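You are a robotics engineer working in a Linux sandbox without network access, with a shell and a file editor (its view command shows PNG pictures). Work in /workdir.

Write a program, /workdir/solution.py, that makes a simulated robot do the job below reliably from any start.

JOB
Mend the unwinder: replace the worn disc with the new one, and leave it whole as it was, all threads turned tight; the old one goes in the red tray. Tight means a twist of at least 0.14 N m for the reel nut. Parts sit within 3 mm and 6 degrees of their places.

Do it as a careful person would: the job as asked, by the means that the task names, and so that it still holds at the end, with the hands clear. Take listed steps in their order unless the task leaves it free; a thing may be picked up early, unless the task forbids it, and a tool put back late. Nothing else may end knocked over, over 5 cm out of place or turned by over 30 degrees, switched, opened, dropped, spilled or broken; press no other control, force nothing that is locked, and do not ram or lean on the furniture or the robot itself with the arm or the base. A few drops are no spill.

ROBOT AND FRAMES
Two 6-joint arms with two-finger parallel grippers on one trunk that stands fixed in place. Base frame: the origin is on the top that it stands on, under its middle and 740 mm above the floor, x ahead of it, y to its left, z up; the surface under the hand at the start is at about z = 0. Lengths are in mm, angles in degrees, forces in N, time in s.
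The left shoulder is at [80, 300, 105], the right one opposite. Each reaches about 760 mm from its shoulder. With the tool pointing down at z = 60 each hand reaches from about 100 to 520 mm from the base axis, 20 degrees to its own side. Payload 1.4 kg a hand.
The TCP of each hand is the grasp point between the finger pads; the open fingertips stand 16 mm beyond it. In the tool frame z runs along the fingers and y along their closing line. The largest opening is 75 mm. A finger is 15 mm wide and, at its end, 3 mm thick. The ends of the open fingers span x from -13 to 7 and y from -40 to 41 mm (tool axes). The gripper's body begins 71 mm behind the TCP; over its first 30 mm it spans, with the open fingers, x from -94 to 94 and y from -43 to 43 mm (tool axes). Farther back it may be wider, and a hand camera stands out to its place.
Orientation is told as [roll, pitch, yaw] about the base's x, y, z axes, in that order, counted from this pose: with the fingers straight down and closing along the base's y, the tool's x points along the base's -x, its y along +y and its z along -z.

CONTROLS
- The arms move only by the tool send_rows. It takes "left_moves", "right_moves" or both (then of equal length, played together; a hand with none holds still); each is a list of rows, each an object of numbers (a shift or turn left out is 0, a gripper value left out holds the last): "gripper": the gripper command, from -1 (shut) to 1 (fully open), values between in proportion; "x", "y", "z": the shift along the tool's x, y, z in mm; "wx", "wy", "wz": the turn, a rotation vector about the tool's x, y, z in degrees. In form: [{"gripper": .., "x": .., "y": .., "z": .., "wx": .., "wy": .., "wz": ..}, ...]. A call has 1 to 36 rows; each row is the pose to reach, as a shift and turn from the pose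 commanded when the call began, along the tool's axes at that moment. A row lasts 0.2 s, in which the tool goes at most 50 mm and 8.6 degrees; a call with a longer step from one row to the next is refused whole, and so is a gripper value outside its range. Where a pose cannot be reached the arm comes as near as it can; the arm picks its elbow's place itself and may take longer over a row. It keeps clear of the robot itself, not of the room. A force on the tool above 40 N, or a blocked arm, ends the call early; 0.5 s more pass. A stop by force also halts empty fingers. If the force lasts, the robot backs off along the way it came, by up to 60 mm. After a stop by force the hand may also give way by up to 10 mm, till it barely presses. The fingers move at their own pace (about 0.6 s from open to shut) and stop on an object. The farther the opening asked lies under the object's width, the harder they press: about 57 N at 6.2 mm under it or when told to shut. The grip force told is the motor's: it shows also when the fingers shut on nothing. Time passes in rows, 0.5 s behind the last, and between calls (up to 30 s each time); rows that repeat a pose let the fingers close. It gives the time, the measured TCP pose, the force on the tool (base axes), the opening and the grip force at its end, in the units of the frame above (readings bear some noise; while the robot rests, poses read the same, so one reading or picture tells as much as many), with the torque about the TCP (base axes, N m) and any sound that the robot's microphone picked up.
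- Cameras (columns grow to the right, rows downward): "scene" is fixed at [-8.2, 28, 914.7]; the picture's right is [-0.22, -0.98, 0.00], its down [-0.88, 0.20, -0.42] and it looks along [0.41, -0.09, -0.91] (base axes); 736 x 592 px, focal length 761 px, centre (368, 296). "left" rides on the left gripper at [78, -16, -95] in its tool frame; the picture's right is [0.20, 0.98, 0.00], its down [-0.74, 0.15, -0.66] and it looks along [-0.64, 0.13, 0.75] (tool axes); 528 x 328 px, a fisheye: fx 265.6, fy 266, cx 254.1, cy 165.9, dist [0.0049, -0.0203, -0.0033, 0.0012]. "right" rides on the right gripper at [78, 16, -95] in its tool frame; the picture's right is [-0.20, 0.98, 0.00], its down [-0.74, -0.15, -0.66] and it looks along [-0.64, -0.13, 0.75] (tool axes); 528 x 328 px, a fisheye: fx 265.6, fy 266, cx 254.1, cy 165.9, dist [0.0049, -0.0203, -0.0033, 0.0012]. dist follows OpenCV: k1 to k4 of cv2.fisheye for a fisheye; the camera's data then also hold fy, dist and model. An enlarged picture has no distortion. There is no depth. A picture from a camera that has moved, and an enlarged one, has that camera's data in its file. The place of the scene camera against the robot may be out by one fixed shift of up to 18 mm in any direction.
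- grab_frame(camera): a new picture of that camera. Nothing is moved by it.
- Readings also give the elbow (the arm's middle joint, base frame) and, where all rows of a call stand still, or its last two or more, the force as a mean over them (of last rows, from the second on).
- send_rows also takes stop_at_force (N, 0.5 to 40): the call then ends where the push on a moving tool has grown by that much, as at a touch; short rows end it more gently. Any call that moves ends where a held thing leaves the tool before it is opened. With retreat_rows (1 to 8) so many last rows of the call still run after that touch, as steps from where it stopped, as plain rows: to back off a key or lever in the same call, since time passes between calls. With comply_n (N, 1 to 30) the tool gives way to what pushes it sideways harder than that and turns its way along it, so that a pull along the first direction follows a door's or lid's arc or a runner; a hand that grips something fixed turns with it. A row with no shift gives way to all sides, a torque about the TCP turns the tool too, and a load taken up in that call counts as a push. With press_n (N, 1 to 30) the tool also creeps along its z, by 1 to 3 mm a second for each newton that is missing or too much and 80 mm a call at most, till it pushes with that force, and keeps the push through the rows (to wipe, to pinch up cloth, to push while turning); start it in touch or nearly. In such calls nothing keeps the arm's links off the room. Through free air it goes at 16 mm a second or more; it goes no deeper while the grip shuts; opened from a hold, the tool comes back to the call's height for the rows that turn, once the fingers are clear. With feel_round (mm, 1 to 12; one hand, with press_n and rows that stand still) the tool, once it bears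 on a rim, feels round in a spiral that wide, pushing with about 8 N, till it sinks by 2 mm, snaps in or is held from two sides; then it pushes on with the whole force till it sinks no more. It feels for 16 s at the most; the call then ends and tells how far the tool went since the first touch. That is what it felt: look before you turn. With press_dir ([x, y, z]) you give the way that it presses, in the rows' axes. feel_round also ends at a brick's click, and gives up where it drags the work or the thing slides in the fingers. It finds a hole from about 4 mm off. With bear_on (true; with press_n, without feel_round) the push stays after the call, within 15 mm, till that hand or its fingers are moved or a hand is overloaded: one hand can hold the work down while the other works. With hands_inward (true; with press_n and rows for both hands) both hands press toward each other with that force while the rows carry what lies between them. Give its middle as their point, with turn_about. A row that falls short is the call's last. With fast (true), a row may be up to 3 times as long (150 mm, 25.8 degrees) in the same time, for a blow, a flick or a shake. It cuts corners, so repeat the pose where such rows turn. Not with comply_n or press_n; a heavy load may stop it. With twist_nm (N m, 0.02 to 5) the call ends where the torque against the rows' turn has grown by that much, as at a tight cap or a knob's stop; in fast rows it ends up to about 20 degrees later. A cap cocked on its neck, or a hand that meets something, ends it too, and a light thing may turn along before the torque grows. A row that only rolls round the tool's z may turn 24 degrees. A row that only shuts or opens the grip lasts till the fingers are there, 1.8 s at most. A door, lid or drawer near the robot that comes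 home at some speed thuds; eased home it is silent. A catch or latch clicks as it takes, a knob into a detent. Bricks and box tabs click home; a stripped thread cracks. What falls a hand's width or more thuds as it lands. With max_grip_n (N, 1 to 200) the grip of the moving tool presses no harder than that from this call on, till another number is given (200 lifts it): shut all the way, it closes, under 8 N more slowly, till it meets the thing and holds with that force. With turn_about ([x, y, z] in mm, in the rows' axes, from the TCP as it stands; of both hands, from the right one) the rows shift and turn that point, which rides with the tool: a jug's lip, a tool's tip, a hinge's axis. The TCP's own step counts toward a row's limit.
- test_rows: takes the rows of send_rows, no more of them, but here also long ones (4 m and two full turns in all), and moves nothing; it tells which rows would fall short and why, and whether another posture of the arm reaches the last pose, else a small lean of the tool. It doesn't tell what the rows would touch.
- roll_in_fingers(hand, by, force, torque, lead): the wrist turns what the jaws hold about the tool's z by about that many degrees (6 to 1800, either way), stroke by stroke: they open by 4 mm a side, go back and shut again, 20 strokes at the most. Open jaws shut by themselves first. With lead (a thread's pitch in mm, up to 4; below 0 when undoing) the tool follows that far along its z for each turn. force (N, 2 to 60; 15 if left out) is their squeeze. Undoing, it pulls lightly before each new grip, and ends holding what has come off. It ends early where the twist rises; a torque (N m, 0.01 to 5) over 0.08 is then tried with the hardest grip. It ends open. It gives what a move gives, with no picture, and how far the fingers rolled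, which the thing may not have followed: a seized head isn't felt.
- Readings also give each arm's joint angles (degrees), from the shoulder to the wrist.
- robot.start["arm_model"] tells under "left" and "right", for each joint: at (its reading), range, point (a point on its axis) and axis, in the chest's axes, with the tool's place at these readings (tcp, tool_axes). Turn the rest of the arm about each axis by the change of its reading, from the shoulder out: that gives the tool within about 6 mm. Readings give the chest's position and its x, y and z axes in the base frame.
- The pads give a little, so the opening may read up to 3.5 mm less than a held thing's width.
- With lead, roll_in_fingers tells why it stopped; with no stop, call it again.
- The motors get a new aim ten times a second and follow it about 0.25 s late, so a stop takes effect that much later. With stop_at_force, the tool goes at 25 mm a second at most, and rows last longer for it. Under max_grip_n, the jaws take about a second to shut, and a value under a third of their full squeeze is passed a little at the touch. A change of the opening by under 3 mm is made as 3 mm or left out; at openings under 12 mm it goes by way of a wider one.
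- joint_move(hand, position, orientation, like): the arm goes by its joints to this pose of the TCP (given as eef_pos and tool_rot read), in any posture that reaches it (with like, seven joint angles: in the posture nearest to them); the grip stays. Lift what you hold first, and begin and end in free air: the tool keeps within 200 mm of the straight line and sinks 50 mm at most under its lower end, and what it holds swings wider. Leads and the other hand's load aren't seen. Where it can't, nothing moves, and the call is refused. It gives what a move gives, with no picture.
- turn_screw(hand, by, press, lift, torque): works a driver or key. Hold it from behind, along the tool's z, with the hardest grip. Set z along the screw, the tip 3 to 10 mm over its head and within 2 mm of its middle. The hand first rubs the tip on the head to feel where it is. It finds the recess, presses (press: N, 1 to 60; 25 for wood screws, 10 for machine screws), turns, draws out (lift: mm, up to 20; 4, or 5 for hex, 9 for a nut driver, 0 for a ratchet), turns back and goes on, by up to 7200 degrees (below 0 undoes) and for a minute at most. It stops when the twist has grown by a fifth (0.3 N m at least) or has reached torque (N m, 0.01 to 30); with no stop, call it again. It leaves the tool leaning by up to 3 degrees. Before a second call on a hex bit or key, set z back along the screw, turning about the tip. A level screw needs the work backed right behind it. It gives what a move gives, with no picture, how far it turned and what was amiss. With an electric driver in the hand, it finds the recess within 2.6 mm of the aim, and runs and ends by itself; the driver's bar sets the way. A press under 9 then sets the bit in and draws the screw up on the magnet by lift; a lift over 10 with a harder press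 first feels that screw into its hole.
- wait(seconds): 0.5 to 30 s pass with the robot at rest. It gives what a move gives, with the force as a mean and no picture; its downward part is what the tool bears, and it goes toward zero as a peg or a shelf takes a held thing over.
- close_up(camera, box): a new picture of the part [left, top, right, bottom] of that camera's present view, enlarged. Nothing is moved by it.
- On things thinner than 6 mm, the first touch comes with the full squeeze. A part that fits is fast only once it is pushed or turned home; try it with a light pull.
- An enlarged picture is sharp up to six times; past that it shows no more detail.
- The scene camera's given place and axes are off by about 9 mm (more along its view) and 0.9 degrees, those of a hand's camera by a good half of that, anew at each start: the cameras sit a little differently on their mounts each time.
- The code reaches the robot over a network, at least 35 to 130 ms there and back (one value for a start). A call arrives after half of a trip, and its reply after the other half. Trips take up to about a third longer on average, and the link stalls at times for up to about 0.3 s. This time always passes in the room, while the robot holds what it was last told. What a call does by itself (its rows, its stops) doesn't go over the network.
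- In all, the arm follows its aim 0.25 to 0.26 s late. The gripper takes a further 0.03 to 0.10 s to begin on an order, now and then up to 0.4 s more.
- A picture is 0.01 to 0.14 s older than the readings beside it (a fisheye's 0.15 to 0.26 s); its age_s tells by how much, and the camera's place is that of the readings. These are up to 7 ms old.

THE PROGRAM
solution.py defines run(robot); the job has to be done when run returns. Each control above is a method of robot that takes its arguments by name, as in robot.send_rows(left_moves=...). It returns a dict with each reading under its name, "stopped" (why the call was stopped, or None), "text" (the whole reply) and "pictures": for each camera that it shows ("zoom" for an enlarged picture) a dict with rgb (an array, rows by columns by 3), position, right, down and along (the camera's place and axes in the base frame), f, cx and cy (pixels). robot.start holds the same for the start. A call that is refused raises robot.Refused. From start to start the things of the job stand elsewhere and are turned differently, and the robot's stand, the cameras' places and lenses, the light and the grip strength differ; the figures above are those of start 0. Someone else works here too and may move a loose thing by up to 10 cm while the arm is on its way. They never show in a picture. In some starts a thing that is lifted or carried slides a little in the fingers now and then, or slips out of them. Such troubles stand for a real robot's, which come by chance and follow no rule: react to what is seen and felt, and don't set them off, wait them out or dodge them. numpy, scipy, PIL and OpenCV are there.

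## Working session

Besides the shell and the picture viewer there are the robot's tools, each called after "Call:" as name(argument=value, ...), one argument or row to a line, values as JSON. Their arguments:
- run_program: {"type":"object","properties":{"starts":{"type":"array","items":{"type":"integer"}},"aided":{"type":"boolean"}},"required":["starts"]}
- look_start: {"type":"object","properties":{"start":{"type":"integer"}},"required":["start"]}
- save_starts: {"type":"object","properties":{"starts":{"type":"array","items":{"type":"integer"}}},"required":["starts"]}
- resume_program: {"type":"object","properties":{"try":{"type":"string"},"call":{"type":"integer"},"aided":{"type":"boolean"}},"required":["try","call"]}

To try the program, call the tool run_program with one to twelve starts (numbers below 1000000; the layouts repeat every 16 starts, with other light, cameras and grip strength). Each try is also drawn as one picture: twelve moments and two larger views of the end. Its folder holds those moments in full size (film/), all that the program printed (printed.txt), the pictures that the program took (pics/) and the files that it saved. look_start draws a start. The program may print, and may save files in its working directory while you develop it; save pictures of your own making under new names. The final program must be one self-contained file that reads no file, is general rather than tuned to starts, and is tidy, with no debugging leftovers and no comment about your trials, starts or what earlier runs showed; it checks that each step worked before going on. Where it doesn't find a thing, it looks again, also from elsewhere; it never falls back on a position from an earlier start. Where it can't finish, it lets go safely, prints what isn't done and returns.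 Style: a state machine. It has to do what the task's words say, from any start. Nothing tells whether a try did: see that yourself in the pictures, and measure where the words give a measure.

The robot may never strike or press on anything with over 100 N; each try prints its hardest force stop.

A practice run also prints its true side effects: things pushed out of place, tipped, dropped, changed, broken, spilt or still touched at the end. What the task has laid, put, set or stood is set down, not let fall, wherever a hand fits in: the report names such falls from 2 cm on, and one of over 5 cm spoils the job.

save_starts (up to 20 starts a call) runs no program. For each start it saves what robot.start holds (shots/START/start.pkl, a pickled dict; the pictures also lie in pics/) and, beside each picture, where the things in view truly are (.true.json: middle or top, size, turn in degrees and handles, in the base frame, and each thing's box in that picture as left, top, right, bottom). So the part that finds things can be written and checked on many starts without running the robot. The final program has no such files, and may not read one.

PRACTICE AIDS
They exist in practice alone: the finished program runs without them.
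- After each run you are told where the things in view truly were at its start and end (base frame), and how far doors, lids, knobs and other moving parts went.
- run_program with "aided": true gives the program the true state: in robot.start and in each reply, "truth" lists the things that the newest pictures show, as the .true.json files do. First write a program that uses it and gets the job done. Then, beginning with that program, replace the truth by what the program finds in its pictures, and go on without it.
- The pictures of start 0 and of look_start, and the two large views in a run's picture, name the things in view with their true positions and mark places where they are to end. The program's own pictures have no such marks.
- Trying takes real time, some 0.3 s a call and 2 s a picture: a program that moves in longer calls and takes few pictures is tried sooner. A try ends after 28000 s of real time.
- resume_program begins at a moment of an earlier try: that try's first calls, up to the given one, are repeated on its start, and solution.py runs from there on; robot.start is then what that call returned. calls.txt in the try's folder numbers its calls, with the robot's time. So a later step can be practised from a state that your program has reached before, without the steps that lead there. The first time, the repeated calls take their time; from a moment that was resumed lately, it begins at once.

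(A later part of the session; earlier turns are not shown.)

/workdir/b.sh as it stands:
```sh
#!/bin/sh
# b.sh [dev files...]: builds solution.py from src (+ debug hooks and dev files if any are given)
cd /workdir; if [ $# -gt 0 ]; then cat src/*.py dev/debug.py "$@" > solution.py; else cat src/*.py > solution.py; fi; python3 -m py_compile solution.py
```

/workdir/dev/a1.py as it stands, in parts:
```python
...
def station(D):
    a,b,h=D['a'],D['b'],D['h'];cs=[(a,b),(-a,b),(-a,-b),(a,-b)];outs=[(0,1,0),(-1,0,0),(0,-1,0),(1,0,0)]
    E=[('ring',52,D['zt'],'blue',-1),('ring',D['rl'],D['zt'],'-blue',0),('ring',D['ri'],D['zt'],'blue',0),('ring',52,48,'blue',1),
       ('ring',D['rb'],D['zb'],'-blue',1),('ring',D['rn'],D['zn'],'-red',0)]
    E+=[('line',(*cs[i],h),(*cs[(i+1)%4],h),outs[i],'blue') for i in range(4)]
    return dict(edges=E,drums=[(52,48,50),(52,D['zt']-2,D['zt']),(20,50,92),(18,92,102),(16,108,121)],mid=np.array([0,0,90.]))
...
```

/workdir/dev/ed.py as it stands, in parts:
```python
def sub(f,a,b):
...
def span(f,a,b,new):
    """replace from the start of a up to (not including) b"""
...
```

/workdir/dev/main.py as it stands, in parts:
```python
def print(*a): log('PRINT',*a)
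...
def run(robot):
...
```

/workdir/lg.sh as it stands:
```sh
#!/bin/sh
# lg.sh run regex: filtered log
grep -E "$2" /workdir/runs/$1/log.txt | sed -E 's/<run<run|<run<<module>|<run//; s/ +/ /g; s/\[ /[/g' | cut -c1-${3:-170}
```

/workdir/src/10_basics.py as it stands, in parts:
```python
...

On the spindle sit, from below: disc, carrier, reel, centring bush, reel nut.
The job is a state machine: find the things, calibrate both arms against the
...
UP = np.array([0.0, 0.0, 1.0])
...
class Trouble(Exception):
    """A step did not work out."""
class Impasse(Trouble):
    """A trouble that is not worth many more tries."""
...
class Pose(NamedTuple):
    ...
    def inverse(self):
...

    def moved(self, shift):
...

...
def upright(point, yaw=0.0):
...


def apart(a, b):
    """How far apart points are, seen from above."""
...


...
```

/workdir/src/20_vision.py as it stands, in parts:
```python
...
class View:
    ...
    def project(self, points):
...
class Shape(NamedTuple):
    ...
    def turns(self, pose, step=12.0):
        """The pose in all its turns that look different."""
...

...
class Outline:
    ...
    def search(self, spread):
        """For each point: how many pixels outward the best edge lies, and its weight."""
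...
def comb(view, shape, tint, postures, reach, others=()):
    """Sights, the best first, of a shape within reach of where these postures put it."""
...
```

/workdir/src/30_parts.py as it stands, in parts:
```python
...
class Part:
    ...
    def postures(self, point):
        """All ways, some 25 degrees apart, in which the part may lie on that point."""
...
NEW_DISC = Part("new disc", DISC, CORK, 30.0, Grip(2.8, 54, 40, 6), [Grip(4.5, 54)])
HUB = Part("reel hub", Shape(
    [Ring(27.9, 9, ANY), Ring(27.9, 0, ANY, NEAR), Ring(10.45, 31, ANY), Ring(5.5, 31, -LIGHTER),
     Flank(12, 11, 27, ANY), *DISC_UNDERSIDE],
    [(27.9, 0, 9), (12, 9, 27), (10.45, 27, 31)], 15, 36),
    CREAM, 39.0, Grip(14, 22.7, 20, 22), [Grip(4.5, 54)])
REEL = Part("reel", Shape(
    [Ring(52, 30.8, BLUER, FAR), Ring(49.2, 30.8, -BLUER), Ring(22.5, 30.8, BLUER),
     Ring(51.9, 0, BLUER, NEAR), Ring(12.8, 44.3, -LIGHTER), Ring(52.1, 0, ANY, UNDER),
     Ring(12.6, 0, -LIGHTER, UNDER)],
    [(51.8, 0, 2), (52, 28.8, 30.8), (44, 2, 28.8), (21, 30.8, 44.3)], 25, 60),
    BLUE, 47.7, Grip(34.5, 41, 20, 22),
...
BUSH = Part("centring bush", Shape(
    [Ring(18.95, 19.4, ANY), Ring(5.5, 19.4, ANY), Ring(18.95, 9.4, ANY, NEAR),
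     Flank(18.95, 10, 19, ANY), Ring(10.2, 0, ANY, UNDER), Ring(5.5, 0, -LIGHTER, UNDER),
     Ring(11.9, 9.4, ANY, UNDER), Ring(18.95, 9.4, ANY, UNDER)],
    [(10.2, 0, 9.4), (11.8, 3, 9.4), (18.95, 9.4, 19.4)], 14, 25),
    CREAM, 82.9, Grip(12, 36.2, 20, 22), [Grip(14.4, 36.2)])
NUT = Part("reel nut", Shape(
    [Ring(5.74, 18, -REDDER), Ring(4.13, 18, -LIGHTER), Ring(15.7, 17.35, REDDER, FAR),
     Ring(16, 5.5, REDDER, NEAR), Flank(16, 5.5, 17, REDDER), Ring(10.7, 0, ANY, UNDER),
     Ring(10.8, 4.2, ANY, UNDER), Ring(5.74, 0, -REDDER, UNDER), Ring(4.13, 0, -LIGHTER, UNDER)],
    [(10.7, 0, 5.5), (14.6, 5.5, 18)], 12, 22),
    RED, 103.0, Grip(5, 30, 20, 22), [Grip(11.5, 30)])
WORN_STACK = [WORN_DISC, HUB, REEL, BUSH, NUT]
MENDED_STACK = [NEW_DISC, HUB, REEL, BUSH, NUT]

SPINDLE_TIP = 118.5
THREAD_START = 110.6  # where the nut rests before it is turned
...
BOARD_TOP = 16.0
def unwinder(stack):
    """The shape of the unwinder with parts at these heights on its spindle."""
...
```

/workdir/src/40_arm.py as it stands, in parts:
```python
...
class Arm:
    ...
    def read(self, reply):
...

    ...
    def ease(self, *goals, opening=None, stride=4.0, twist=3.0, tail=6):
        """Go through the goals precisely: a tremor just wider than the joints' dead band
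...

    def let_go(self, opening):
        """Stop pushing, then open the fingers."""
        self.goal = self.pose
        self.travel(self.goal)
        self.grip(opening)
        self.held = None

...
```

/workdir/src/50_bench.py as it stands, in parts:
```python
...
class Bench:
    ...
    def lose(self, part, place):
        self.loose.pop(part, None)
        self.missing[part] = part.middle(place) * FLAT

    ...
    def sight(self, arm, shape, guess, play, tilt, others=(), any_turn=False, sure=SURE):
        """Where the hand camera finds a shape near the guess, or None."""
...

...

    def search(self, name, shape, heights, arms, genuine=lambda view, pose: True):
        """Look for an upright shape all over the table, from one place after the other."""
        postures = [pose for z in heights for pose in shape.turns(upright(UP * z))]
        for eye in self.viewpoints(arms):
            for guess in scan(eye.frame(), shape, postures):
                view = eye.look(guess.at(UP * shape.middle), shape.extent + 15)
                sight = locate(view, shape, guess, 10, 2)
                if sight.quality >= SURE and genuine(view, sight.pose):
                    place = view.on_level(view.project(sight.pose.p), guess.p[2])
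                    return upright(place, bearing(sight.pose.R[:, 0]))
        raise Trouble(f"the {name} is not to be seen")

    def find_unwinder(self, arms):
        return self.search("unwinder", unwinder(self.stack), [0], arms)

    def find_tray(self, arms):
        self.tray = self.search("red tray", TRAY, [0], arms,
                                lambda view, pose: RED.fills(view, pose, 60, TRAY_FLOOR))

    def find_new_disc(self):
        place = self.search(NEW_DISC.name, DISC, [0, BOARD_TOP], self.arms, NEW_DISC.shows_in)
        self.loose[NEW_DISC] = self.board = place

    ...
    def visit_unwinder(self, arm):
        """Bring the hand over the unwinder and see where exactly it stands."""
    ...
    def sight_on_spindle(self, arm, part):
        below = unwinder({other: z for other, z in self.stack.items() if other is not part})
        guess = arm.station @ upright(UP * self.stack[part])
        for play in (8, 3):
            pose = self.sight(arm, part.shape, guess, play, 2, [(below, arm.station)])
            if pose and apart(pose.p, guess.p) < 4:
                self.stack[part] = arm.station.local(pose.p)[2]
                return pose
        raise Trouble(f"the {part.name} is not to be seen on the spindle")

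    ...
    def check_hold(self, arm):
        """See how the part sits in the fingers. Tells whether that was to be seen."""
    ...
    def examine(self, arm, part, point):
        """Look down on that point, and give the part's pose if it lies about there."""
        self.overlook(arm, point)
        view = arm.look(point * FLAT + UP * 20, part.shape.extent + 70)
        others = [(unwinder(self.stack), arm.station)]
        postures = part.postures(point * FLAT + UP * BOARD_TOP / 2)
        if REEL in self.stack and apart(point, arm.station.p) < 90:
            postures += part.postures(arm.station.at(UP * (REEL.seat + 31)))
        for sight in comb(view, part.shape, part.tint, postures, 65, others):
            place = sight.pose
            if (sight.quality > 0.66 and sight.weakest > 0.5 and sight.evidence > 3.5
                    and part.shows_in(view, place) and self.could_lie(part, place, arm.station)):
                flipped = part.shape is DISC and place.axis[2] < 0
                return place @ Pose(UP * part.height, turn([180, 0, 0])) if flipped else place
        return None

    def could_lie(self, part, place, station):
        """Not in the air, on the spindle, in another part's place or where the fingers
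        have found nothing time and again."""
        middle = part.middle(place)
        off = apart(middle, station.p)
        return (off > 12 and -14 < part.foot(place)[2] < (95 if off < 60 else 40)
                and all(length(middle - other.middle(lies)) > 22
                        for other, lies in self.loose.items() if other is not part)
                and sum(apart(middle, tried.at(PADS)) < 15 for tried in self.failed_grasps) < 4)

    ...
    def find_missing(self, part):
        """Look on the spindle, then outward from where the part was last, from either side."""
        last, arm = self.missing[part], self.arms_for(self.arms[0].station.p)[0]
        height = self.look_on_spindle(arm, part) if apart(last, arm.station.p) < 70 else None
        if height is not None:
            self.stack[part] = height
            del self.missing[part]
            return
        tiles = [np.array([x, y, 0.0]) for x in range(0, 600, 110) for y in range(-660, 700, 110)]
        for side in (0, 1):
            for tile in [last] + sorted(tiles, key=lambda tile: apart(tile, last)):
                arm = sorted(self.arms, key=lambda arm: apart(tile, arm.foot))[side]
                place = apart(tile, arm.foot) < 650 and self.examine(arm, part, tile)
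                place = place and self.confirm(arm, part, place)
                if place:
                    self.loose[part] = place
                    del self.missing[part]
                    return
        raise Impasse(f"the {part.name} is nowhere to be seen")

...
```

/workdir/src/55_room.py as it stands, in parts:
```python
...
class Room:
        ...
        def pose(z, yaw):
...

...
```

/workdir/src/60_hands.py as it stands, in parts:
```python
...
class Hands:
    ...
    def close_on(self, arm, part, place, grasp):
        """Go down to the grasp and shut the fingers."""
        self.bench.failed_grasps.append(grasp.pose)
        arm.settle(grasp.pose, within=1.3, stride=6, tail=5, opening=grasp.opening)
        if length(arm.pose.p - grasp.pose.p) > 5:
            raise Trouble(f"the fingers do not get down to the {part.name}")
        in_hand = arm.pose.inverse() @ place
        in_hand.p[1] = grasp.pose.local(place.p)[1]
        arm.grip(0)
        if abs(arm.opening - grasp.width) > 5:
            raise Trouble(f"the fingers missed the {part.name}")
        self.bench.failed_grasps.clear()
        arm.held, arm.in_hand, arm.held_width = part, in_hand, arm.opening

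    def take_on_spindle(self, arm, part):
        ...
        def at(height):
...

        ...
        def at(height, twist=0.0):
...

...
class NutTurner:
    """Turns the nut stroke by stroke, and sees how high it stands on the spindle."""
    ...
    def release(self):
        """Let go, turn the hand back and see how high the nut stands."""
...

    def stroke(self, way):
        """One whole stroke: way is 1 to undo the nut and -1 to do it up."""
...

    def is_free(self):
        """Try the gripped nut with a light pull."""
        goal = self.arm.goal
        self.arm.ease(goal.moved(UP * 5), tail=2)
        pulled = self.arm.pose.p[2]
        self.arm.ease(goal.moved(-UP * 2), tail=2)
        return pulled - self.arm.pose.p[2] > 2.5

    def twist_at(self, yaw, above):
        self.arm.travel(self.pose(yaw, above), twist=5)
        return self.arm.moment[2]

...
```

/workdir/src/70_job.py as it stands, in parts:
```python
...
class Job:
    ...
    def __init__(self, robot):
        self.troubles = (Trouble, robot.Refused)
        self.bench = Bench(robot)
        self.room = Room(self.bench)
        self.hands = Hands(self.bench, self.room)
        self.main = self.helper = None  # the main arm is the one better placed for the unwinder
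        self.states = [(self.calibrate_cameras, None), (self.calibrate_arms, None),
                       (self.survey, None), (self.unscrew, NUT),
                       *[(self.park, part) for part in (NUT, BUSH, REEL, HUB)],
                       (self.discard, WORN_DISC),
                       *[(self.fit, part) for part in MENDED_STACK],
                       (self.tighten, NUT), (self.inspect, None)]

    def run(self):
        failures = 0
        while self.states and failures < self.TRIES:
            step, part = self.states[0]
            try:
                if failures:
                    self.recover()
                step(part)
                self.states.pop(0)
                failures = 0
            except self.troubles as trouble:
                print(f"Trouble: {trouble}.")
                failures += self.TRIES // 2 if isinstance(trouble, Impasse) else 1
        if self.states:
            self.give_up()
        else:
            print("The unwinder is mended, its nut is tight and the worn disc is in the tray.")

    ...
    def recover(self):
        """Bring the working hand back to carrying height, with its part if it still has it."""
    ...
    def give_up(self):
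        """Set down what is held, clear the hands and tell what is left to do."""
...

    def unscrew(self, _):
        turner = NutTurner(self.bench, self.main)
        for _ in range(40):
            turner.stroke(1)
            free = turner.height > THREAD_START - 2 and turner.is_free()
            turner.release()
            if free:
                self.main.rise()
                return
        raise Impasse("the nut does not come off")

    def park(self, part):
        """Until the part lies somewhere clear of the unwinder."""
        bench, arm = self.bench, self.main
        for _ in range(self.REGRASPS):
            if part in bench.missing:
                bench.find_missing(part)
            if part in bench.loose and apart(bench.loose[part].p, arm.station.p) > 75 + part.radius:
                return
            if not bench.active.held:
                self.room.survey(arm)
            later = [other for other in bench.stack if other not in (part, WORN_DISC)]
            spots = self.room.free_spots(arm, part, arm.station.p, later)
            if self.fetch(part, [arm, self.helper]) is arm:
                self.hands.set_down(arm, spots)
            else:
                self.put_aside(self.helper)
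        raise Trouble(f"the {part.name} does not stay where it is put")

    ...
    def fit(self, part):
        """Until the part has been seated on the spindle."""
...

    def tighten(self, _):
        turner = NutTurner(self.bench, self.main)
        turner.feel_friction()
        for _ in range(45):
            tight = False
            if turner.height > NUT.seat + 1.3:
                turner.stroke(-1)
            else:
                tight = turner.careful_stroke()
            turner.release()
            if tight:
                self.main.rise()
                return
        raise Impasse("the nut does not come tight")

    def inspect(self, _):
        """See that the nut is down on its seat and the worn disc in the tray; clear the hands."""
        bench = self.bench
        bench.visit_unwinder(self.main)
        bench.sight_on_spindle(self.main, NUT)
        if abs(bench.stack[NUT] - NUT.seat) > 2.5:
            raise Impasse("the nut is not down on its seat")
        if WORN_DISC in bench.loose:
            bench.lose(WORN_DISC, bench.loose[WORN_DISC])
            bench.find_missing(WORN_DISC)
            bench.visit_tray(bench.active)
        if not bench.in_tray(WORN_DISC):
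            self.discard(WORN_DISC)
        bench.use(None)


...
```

```bash
cd /workdir && cat dev/ed.py && cat dev/debug.py | head -120 && cat dev/main.py dev/opt.py dev/drop.py
```

```text
def sub(f,a,b):
    f='/workdir/src/'+[n for n in __import__('os').listdir('/workdir/src') if n.startswith(str(f))][0]
    s=open(f).read();assert s.count(a)==1,(f,a,s.count(a));open(f,'w').write(s.replace(a,b))
def span(f,a,b,new):
    """replace from the start of a up to (not including) b"""
    f='/workdir/src/'+[n for n in __import__('os').listdir('/workdir/src') if n.startswith(str(f))][0]
    s=open(f).read();assert s.count(a)==1,(f,a,s.count(a));i=s.index(a);j=s.index(b,i+1) if b else len(s);open(f,'w').write(s[:i]+new+s[j:])
# ---- development hooks
import builtins, pickle, time, sys, traceback
np.set_printoptions(precision=1,suppress=True,linewidth=190)
_f=open('log.txt','w');_pk=open('log.pkl','wb');_n=[0,0.,None]
def log(*a): builtins.print(f'[{_n[0]} {_n[1]:.0f}s]',*a,file=_f,flush=True)
def keep(**k): pickle.dump(dict(call=_n[0],**k),_pk);_pk.flush()
def packview(v):
    d={k:x for k,x in v.__dict__.items() if k not in('smooth','rgb','fingers','slope_maps','camera','tool')}
    d['png']=cv2.imencode('.png',v.rgb)[1];d['fpng']=cv2.imencode('.png',v.fingers)[1];d['camera']=tuple(v.camera);d['tool']=None if v.tool is None else tuple(v.tool)
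    return d
_known=('head pan','time_s','left_','right_','chest','left joints','right joints')
class Spy:
    def __init__(s,r): s._r=r;s.start=r.start;s.Refused=r.Refused
    def __getattr__(s,n):
        f=getattr(s._r,n)
        def g(**k):
            try: r=f(**k)
            except s.Refused as e: log('REFUSED',n,e);raise
            _n[0]+=1;_n[1]=r.get('time_s',_n[1]);s.last=r
            if _n[0]>globals().get('MAX_CALLS',2500): log('Error TOO LONG');raise SystemExit
            if r.get('truth') and r.get('pictures'): _n[2]={t['name']:t for t in r['truth'] if 'centre' in t}
            if n not in('close_up','grab_frame','test_rows'):
                x=[l for l in r['text'].split('\n') if not l.startswith(_known)]
                if x or r['stopped']: log('  TEXT',n,x,r['stopped'])
            return r
        return g
def _wrap(cls,name,after):
    f=getattr(cls,name)
    def g(s,*a,**k):
        r=f(s,*a,**k);after(s,r,*a,**k);return r
    setattr(cls,name,g)
def _who(): return '<'.join([f.name for f in traceback.extract_stack()[::-1] if f.name not in('g','_who','<lambda>','_played','_looked','locate','<listcomp>','_note','_dropping','comb','locate_held','_framed')][:3])
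def _played(s,r,*a,**k): log(' ',s.side[0],_who(),'p',s.pose.p,'miss',s.pose.p-s.goal.p,turn_vector(s.pose.R@s.goal.R.T),'dq',s.q-s.command,'F',np.array(s.robot.last[s.side+'_wrist_force']),'Mz',s.moment[2],'w',s.opening,s.squeeze)
def _looked(s,v,*a,**k): keep(kind='view',side=s.side,tag=_who(),view=packview(v),q=s.q,w=s.opening,truth=_n[2])
_wrap(Arm,'play',_played);_wrap(Arm,'look',_looked)
_locate=locate
def locate(view,shape,guess,play,tilt,others=(),any_turn=False):
    s=_locate(view,shape,guess,play,tilt,others,any_turn);m=UP*shape.middle
    o=Outline(view,shape,s.pose,others);ok=np.zeros(0,bool)
    if len(o.points): e,w=o.search(1.5);ok=(w>0)&(np.abs(e)<1.2)
    log('  see',_who(),f'q={s.quality:.2f} n={len(ok)}','at',s.pose.p,'off',s.pose.at(m)-guess.at(m),turn_vector(s.pose.R@guess.R.T))
    keep(kind='fit',pose=tuple(s.pose),guess=tuple(guess),q=s.quality,uv=o.pixels,ok=ok,middle=shape.middle,play=play,tilt=tilt);return s
def scene_zoom(robot,p,radius=100,tag='scene'):
    if not hasattr(scene_zoom,'v'): scene_zoom.v=View(robot.grab_frame(camera='scene')['pictures']['scene'])
    V=scene_zoom.v;u=V.project(p);h=V.scale(p)*radius
    v=View(robot.close_up(camera='scene',box=np.clip(np.r_[u-h,u+h],0,np.r_[V.size,V.size]).astype(int).tolist())['pictures']['zoom']);keep(kind='view',side='scene',tag=tag,view=packview(v),truth=_n[2]);return v
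def tell(*names):
    for n,t in (_n[2] or {}).items():
        if any(k in n for k in names): log('  TRUE',n,t['centre'],t.get('size'),'yaw',t.get('yaw'),'tilt',t.get('tilt'),t.get('foot_top_z'))
import io,base64
class _P(pickle.Pickler):
    def persistent_id(s,o):
        if isinstance(o,Spy): return 'ROBOT'
        if isinstance(o,type) and o.__name__=='Refused': return 'REFUSED'
        if isinstance(o,type) and o.__module__==Pose.__module__: return o.__name__
        if type(o).__name__=='Part':
            for k,v in globals().items():
                if v is o and k.isupper(): return k
    def reducer_override(s,o):
        if isinstance(o,View): return object.__new__,(View,),{k:v for k,v in o.__dict__.items() if k not in('smooth','rgb','fingers','slope_maps')}
        return NotImplemented
def checkpoint(obj):
    with open(f'state_{_n[0]}.pkl','wb') as f: _P(f).dump(obj)
def restore(robot):
    class U(pickle.Unpickler):
        def persistent_load(s,k): return robot if k=='ROBOT' else robot.Refused if k=='REFUSED' else globals()[k]
    _n[0]=STATE_CALL;return U(io.BytesIO(base64.b64decode(STATE))).load()
def print(*a): log('PRINT',*a)
def _framed(s,v,*a,**k): keep(kind='view',side=getattr(s,'side','scene'),tag=_who(),view=packview(v),truth=_n[2])
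_wrap(Arm,'frame',_framed);_wrap(SceneCamera,'frame',_framed);_wrap(SceneCamera,'look',_framed)
_wrap(Arm,'calibrate_joints',lambda s,r,*a:log('  cal',s.zeros,s.station.p,r.p,turn_vector(r.R)))
_wrap(Arm,'calibrate_camera',lambda s,r:log('  cam',r,s.mount_error.p))
_wrap(Arm,'feel_friction',lambda s,r:log('  stick',s.stickiness*10))
_wrap(Bench,'search',lambda s,r,n,*a:(log('FOUND',n,r.p,round(bearing(r.R[:,0]))),tell(n+' base' if n=='unwinder' else n)))
_tn=lambda p:'string reel' if p is REEL else p.name
_wrap(Bench,'examine',lambda s,r,A,p,pt:(log('EXAM',A.side[0],p.name,pt[:2],'->',r and (p.middle(r),round(angle_between(r.axis,UP)),round(bearing(r.axis)))),r and tell(_tn(p))))
_wrap(Bench,'look_on_spindle',lambda s,r,A,p:log('ONSP',p.name,r))
_wrap(Room,'choose',lambda s,r,A,p,*a:r and log('  CHOSE',_who()[:24],A.side[0],'yaw',round(A.yaw_of(r.pose)),'lean',round(lean_against(UP@r.pose.R)),'w',round(r.width),'cost',round(r.cost),'at',r.pose.at(GRIP_SPOT)))
_wrap(Room,'survey',lambda s,r,A:cv2.imwrite(f'bare{_n[0]}.png',np.clip(s.bare[A]*255,0,255).astype(np.uint8).T[::-1,::-1]))
_wrap(Bench,'check_hold',lambda s,r,A:log('  HOLD',r,A.held.name,A.in_hand.local(GRIP_SPOT),'lean',round(lean_against(A.in_hand.axis),1),'roll',round(57.3*A.in_hand.axis[1],1)))
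_wrap(NutTurner,'measure',lambda s,r:log('NUT',round(s.height,2),s.lean,s.sweep))
_wrap(NutTurner,'is_free',lambda s,r:log('FREE',r,round(s.height,2)))
_wrap(NutTurner,'twist_at',lambda s,r,y,a:log('TW',y,r,round(s.friction,3)))
_wrap(Hands,'thread',lambda s,r,*a:log('THREAD',r))
def _note(view,shape,s,guess,others=()):
    o=Outline(view,shape,s.pose,others);ok=np.zeros(0,bool);m=UP*shape.middle
    if len(o.points): e,w=o.search(1.5);ok=(w>0)&(np.abs(e)<1.2)
    log('  see',_who(),f'q={s.quality:.2f} n={len(ok)}','at',s.pose.p,'off',s.pose.at(m)-guess.at(m),turn_vector(s.pose.R@guess.R.T))
    keep(kind='fit',pose=tuple(s.pose),guess=tuple(guess),q=s.quality,uv=o.pixels,ok=ok,middle=shape.middle)
_comb=comb;_held=locate_held
def comb(view,shape,tint,postures,reach,others=()):
    g=globals();noisy=g['locate'];g['locate']=_locate
    try: S=_comb(view,shape,tint,postures,reach,others)
    finally: g['locate']=noisy
    if S: _note(view,shape,S[0],postures[0],others)
    return S
def locate_held(view,shape,guess,pivot): s=_held(view,shape,guess,pivot);_note(view,shape,s,guess);return s
_wrap(Bench,'sight_spindle',lambda s,r,A:keep(kind='fit',pose=tuple(A.station),uv=[],ok=[],q=1,middle=0))
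import functools
def _state(name):
    f=getattr(Job,name)
    @functools.wraps(f)
    def g(s,*a):
        checkpoint(s);log('STATE',name,getattr(a[0],'name','') if a else '',f'real {time.time()-_t0:.0f}')
        try: return f(s,*a)
        except Trouble: raise
        except Exception: log('Error',traceback.format_exc(limit=-3));raise
    setattr(Job,name,g)
_t0=time.time()
for _k in 'calibrate_cameras calibrate_arms survey unscrew park discard fit tighten inspect recover give_up'.split(): _state(_k)
def run(robot):
    robot=Spy(robot);job=restore(robot) if 'STATE' in globals() else Job(robot)
    if 'STOP_AFTER' in globals(): job.states=job.states[:STOP_AFTER]
    try:
        if 'RECOVER' in globals(): job.recover()
        job.run()
    except SystemExit: pass
    checkpoint(job);log('END',f'real {time.time()-_t0:.0f}')
DROPS=5;MAX_CALLS=2600
_play=Arm.play;_drop=dict(rng=None,n=0)
def _dropping(s,path,opening=None,**o):
    if _drop['rng'] is None: _drop['rng']=np.random.default_rng(int(abs(sum(s.robot.start['left_eef_pos'])*977+sum(s.robot.start['right_wrist_force'])*1e4))+globals().get('SEED',0))
    if s.held and _drop['n']<globals().get('DROPS',4) and len(path)>3:
        who=_who();p=.016 if 'travel' in who else .0012
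        hit=np.flatnonzero(_drop['rng'].random(len(path))<p)
        if len(hit):
            k=hit[0];_drop['n']+=1
            if k>30: _play(s,path[:k-3],opening,**o);path=path[k-3:];k=3
            rows=s.rows(path[:k+3]);rows[k]['gripper']=float(min(1,2*(s.opening+14)/75-1))
            r=s.robot.send_rows(**{s.side+'_moves':rows},**o);s.read(r);s.command=s.q if r['stopped'] else path[:k+3][-1]
            s.read(s.robot.wait(seconds=1));s.resync(s.command);s.at_rest=False
            log('PRINT INJECTED',s.held.name,s.pose.p.round(),who)
            raise Trouble('dropped')
    return _play(s,path,opening,**o)
Arm.play=_dropping
```

```bash
cd /workdir && ./lg.sh 021_start41 'STATE (park|fit)|DROP|grip<let_go<set_down|PRINT' 120 | head -30
```

```text
[269 357s] STATE park reel nut real 665
[303 398s] l grip<let_go<set_down p [298.7 -84. 25.3] miss [0.3 0.1 0.2] [-0. 0. 0.1] dq [-0.1 -0.1 0.3 0.1 0. -0.1] F [
[307 404s] STATE park centring bush real 724
[336 438s] PRINT INJECTED centring bush [315. 236. 168.] travel<set_down<park
[336 438s] PRINT Trouble: dropped.
[342 443s] STATE park centring bush real 766
[393 556s] STATE park reel real 935
[424 601s] l grip<let_go<set_down p [134. -7.9 54.7] miss [0.1 0.1 0.4] [0. -0. 0.] dq [-0. 0.1 -0. 0.3 -0.1 -0.2] F [0.
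[428 606s] STATE park reel hub real 995
[463 651s] l grip<let_go<set_down p [326. 260.5 29.3] miss [-0.1 -0.2 0.3] [0.1 -0. -0.1] dq [0. 0.1 -0. 0.2 0. -0.1] F 
[496 703s] r grip<let_go<set_down p [384. -243.6 19. ] miss [0.3 -0.1 0.5] [0.1 -0.1 0.1] dq [-0.1 0.2 -0. 0.1 -0.1 -0.1
[500 709s] STATE fit new disc real 1116
[502 711s] PRINT Trouble: neither hand can get at the new disc.
[509 719s] STATE fit new disc real 1124
[556 793s] STATE fit reel hub real 1220
[576 821s] PRINT INJECTED reel hub [266. 127. 172.] travel<thread<fit
[576 821s] PRINT Trouble: dropped.
[582 827s] STATE fit reel hub real 1255
[612 877s] PRINT INJECTED reel hub [296. 176. 164.] travel<rise<lift
[612 877s] PRINT Trouble: dropped.
[618 884s] STATE fit reel hub real 1332
[669 961s] STATE fit reel real 1433
[688 991s] PRINT INJECTED reel [136. -7. 133.] travel<rise<lift
[688 991s] PRINT Trouble: dropped.
[694 998s] STATE fit reel real 1471
[745 1092s] STATE fit centring bush real 1609
[766 1131s] PRINT INJECTED centring bush [584. 200. 178.] travel<rise<lift
[766 1131s] PRINT Trouble: dropped.
[772 1138s] STATE fit centring bush real 1657
[794 1187s] PRINT Trouble: the fingers do not get down to the centring bush.
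```

```bash
cd /workdir && cp -r src src_bak_021 && python3 - <<'E'
exec(open('dev/ed.py').read())
# the nut stays in the hand once it follows the pull
span(60,'    def is_free(self):','    def twist_at','''    def draw_off(self):
        """Try the gripped nut with a light pull, and keep it if it follows. Tells whether it did."""
        arm = self.arm
        arm.ease(arm.goal.moved(-UP * 2), tail=2)
        start = arm.pose
        level = arm.goal.moved(UP * (start.p - arm.goal.p))
        for lift in (5, 10):
            arm.ease(level.moved(UP * lift), tail=2)
            if arm.pose.p[2] - start.p[2] < lift / 2:
                return False
        arm.hold(NUT, start.inverse() @ upright(self.origin + UP * self.bench.stack.pop(NUT)))
        arm.in_hand.p[1] = 0.0
        arm.ease(level.moved(UP * 24), stride=5, tail=1)
        self.bench.check_hold(arm)
        return True

''')
sub(60,"        arm.held, arm.in_hand, arm.held_width = part, in_hand, arm.opening\n","        arm.hold(part, in_hand)\n")
sub(40,'''    def let_go(self, opening):''','''    def hold(self, part, in_hand):
        self.held, self.in_hand, self.held_width = part, in_hand, self.opening

    def let_go(self, opening):''')
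span(70,'    def unscrew(self, _):','    def park(self','''    def unscrew(self, _):
        """Until the nut is off the spindle."""
        self.bench.find_missing(NUT)
        if NUT not in self.bench.stack:
            return
        turner = NutTurner(self.bench, self.main)
        for _ in range(40):
            turner.stroke(1)
            if turner.height > THREAD_START - 3 and turner.draw_off():
                return
            turner.release()
        raise Impasse("the nut does not come off")

''')
# a part that is not seen on the spindle is looked for
sub(50,'''        raise Trouble(f"the {part.name} is not to be seen on the spindle")''','''        self.lose(part, guess)
        raise Trouble(f"the {part.name} is not to be seen on the spindle")''')
sub(50,'''        self.loose.pop(part, None)
''','''        self.stack.pop(part, None)
        self.loose.pop(part, None)
''')
sub(50,'''        """Look on the spindle, then outward from where the part was last, from either side."""
''','''        """If the part is missing: look on the spindle, then outward from where it was last,
        from either side."""
        if part not in self.missing:
            return
''')
s=open('src/70_job.py').read()
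import re
s,n=re.subn(r'( +)if part in bench.missing:\n +bench.find_missing\(part\)',r'\1bench.find_missing(part)',s);print(n)
open('src/70_job.py','w').write(s)
sub(70,'''    def tighten(self, _):
''','''    def tighten(self, _):
        """Until the nut resists with more than the twist that is asked for."""
        self.bench.find_missing(NUT)
        if self.bench.stack.get(NUT, np.inf) > THREAD_START + 3:
            self.fit(NUT)
''')
span(70,'''        bench.visit_unwinder(self.main)
        bench.sight_on_spindle''','''            raise Impasse("the nut is not down''','''        bench.find_missing(NUT)
        if NUT in bench.stack:
            bench.visit_unwinder(self.main)
            bench.sight_on_spindle(self.main, NUT)
        if bench.stack.get(NUT, np.inf) > NUT.seat + 2.5:
''')
# one height for each search
sub(50,'def search(self, name, shape, heights, arms,','def search(self, name, shape, level, arms,')
sub(50,'[pose for z in heights for pose in shape.turns(upright(UP * z))]','shape.turns(upright(UP * level))')
sub(50,'view.project(sight.pose.p), guess.p[2])','view.project(sight.pose.p), level)')
sub(50,'unwinder(self.stack), [0], arms','unwinder(self.stack), 0.0, arms')
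sub(50,'TRAY, [0], arms','TRAY, 0.0, arms')
sub(50,'[0, BOARD_TOP]','BOARD_TOP')
# a part may come to lie on what is on the spindle
span(50,'''        if REEL in self.stack and apart(point''','''        for sight in comb(''','''        for other, ledge in LEDGES.items():
            if other in self.stack and apart(point, arm.station.p) < 90:
                postures += part.postures(arm.station.at(UP * (self.stack[other] + ledge)))
''')
sub(50,'(95 if off < 60 else 40)','(110 if off < 60 else 40)')
sub(30,'''MENDED_STACK = [NEW_DISC, HUB, REEL, BUSH, NUT]
''','''MENDED_STACK = [NEW_DISC, HUB, REEL, BUSH, NUT]
LEDGES = {REEL: 30.8, BUSH: 19.4}  # heights on these parts at which another may come to lie
''')
sub(10,'disc, carrier, reel,','disc, reel hub, reel,')
E
sed -i "s/_wrap(NutTurner,'is_free',lambda s,r:log('FREE',r,round(s.height,2)))/_wrap(NutTurner,'draw_off',lambda s,r:log('FREE',r,round(s.bench.stack.get(NUT,0),2)))/" dev/debug.py
grep -n "def turns" -A8 src/20_vision.py; grep -n "def scan" -A22 src/20_vision.py; python3 dev/lint.py
```

```text
4
177:    def turns(self, pose, step=12.0):
178-        """The pose in all its turns that look different."""
179-        return [pose @ upright([0, 0, 0], yaw) for yaw in np.arange(0, max(self.period, 1), step)]
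180-
181-    def hides(self, points, eye, grow):
182-        d = eye - points
183-        dz = np.where(np.abs(d[:, 2]) < 1e-6, 1e-6, d[:, 2])
184-        nearest = -np.sum(points[:, :2] * d[:, :2], 1) / (np.sum(d[:, :2] ** 2, 1) + 1e-9)
185-        hidden = np.zeros(len(points), bool)
371:def scan(view, shape, postures):
372-    """The likeliest poses of a shape anywhere on the table, in one of these postures."""
373-    step = float(np.clip(shape.extent / 14, 2.5, 5.0))
374-    shifts = square_grid(TILE / 2, step) @ np.eye(3)[:2]
375-    scored = [slide(view, shape, posture.moved(tile), shifts, step)
376-              for tile in TABLE_TILES if view.inside(view.project(tile), -20)
377-              for posture in postures]
378-    likely = []
379-    for pose in best_of(scored, 40):
380-        if all(apart(pose.p, other.p) > 25 for other in likely):
381-            likely.append(pose)
382-    return likely[:3]
long 1762         """Try the gripped nut with a light pull, and keep i
```

```bash
cd /workdir && python3 - <<'E'
exec(open('dev/ed.py').read())
sub(60,'"""Try the gripped nut with a light pull, and keep it if it follows. Tells whether it did."""','"""Pull lightly at the gripped nut, and keep it if it follows. Tells whether it did."""')
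span(70,'''    def run(self):
        failures = 0''','''        if self.states:
            self.give_up()''','''    def run(self):
        while self.states and self.failures < self.TRIES:
            step, part = self.states[0]
            try:
                if self.failures:
                    self.recover()
                step(part)
                self.states.pop(0)
                self.failures = 0
            except self.troubles as trouble:
                print(f"Trouble: {trouble}.")
                self.failures += self.TRIES // 2 if isinstance(trouble, Impasse) else 1
''')
sub(70,'''        self.states = [(self.calibrate_cameras''','''        self.failures = 0  # in the present state
        self.states = [(self.calibrate_cameras''')
sub(70,'if turner.height > NUT.seat + 1.3:','if turner.height > NUT.seat + 1.8 and not self.failures:')
E
python3 dev/lint.py; ./b.sh dev/main.py
```

```text
(no output)
```

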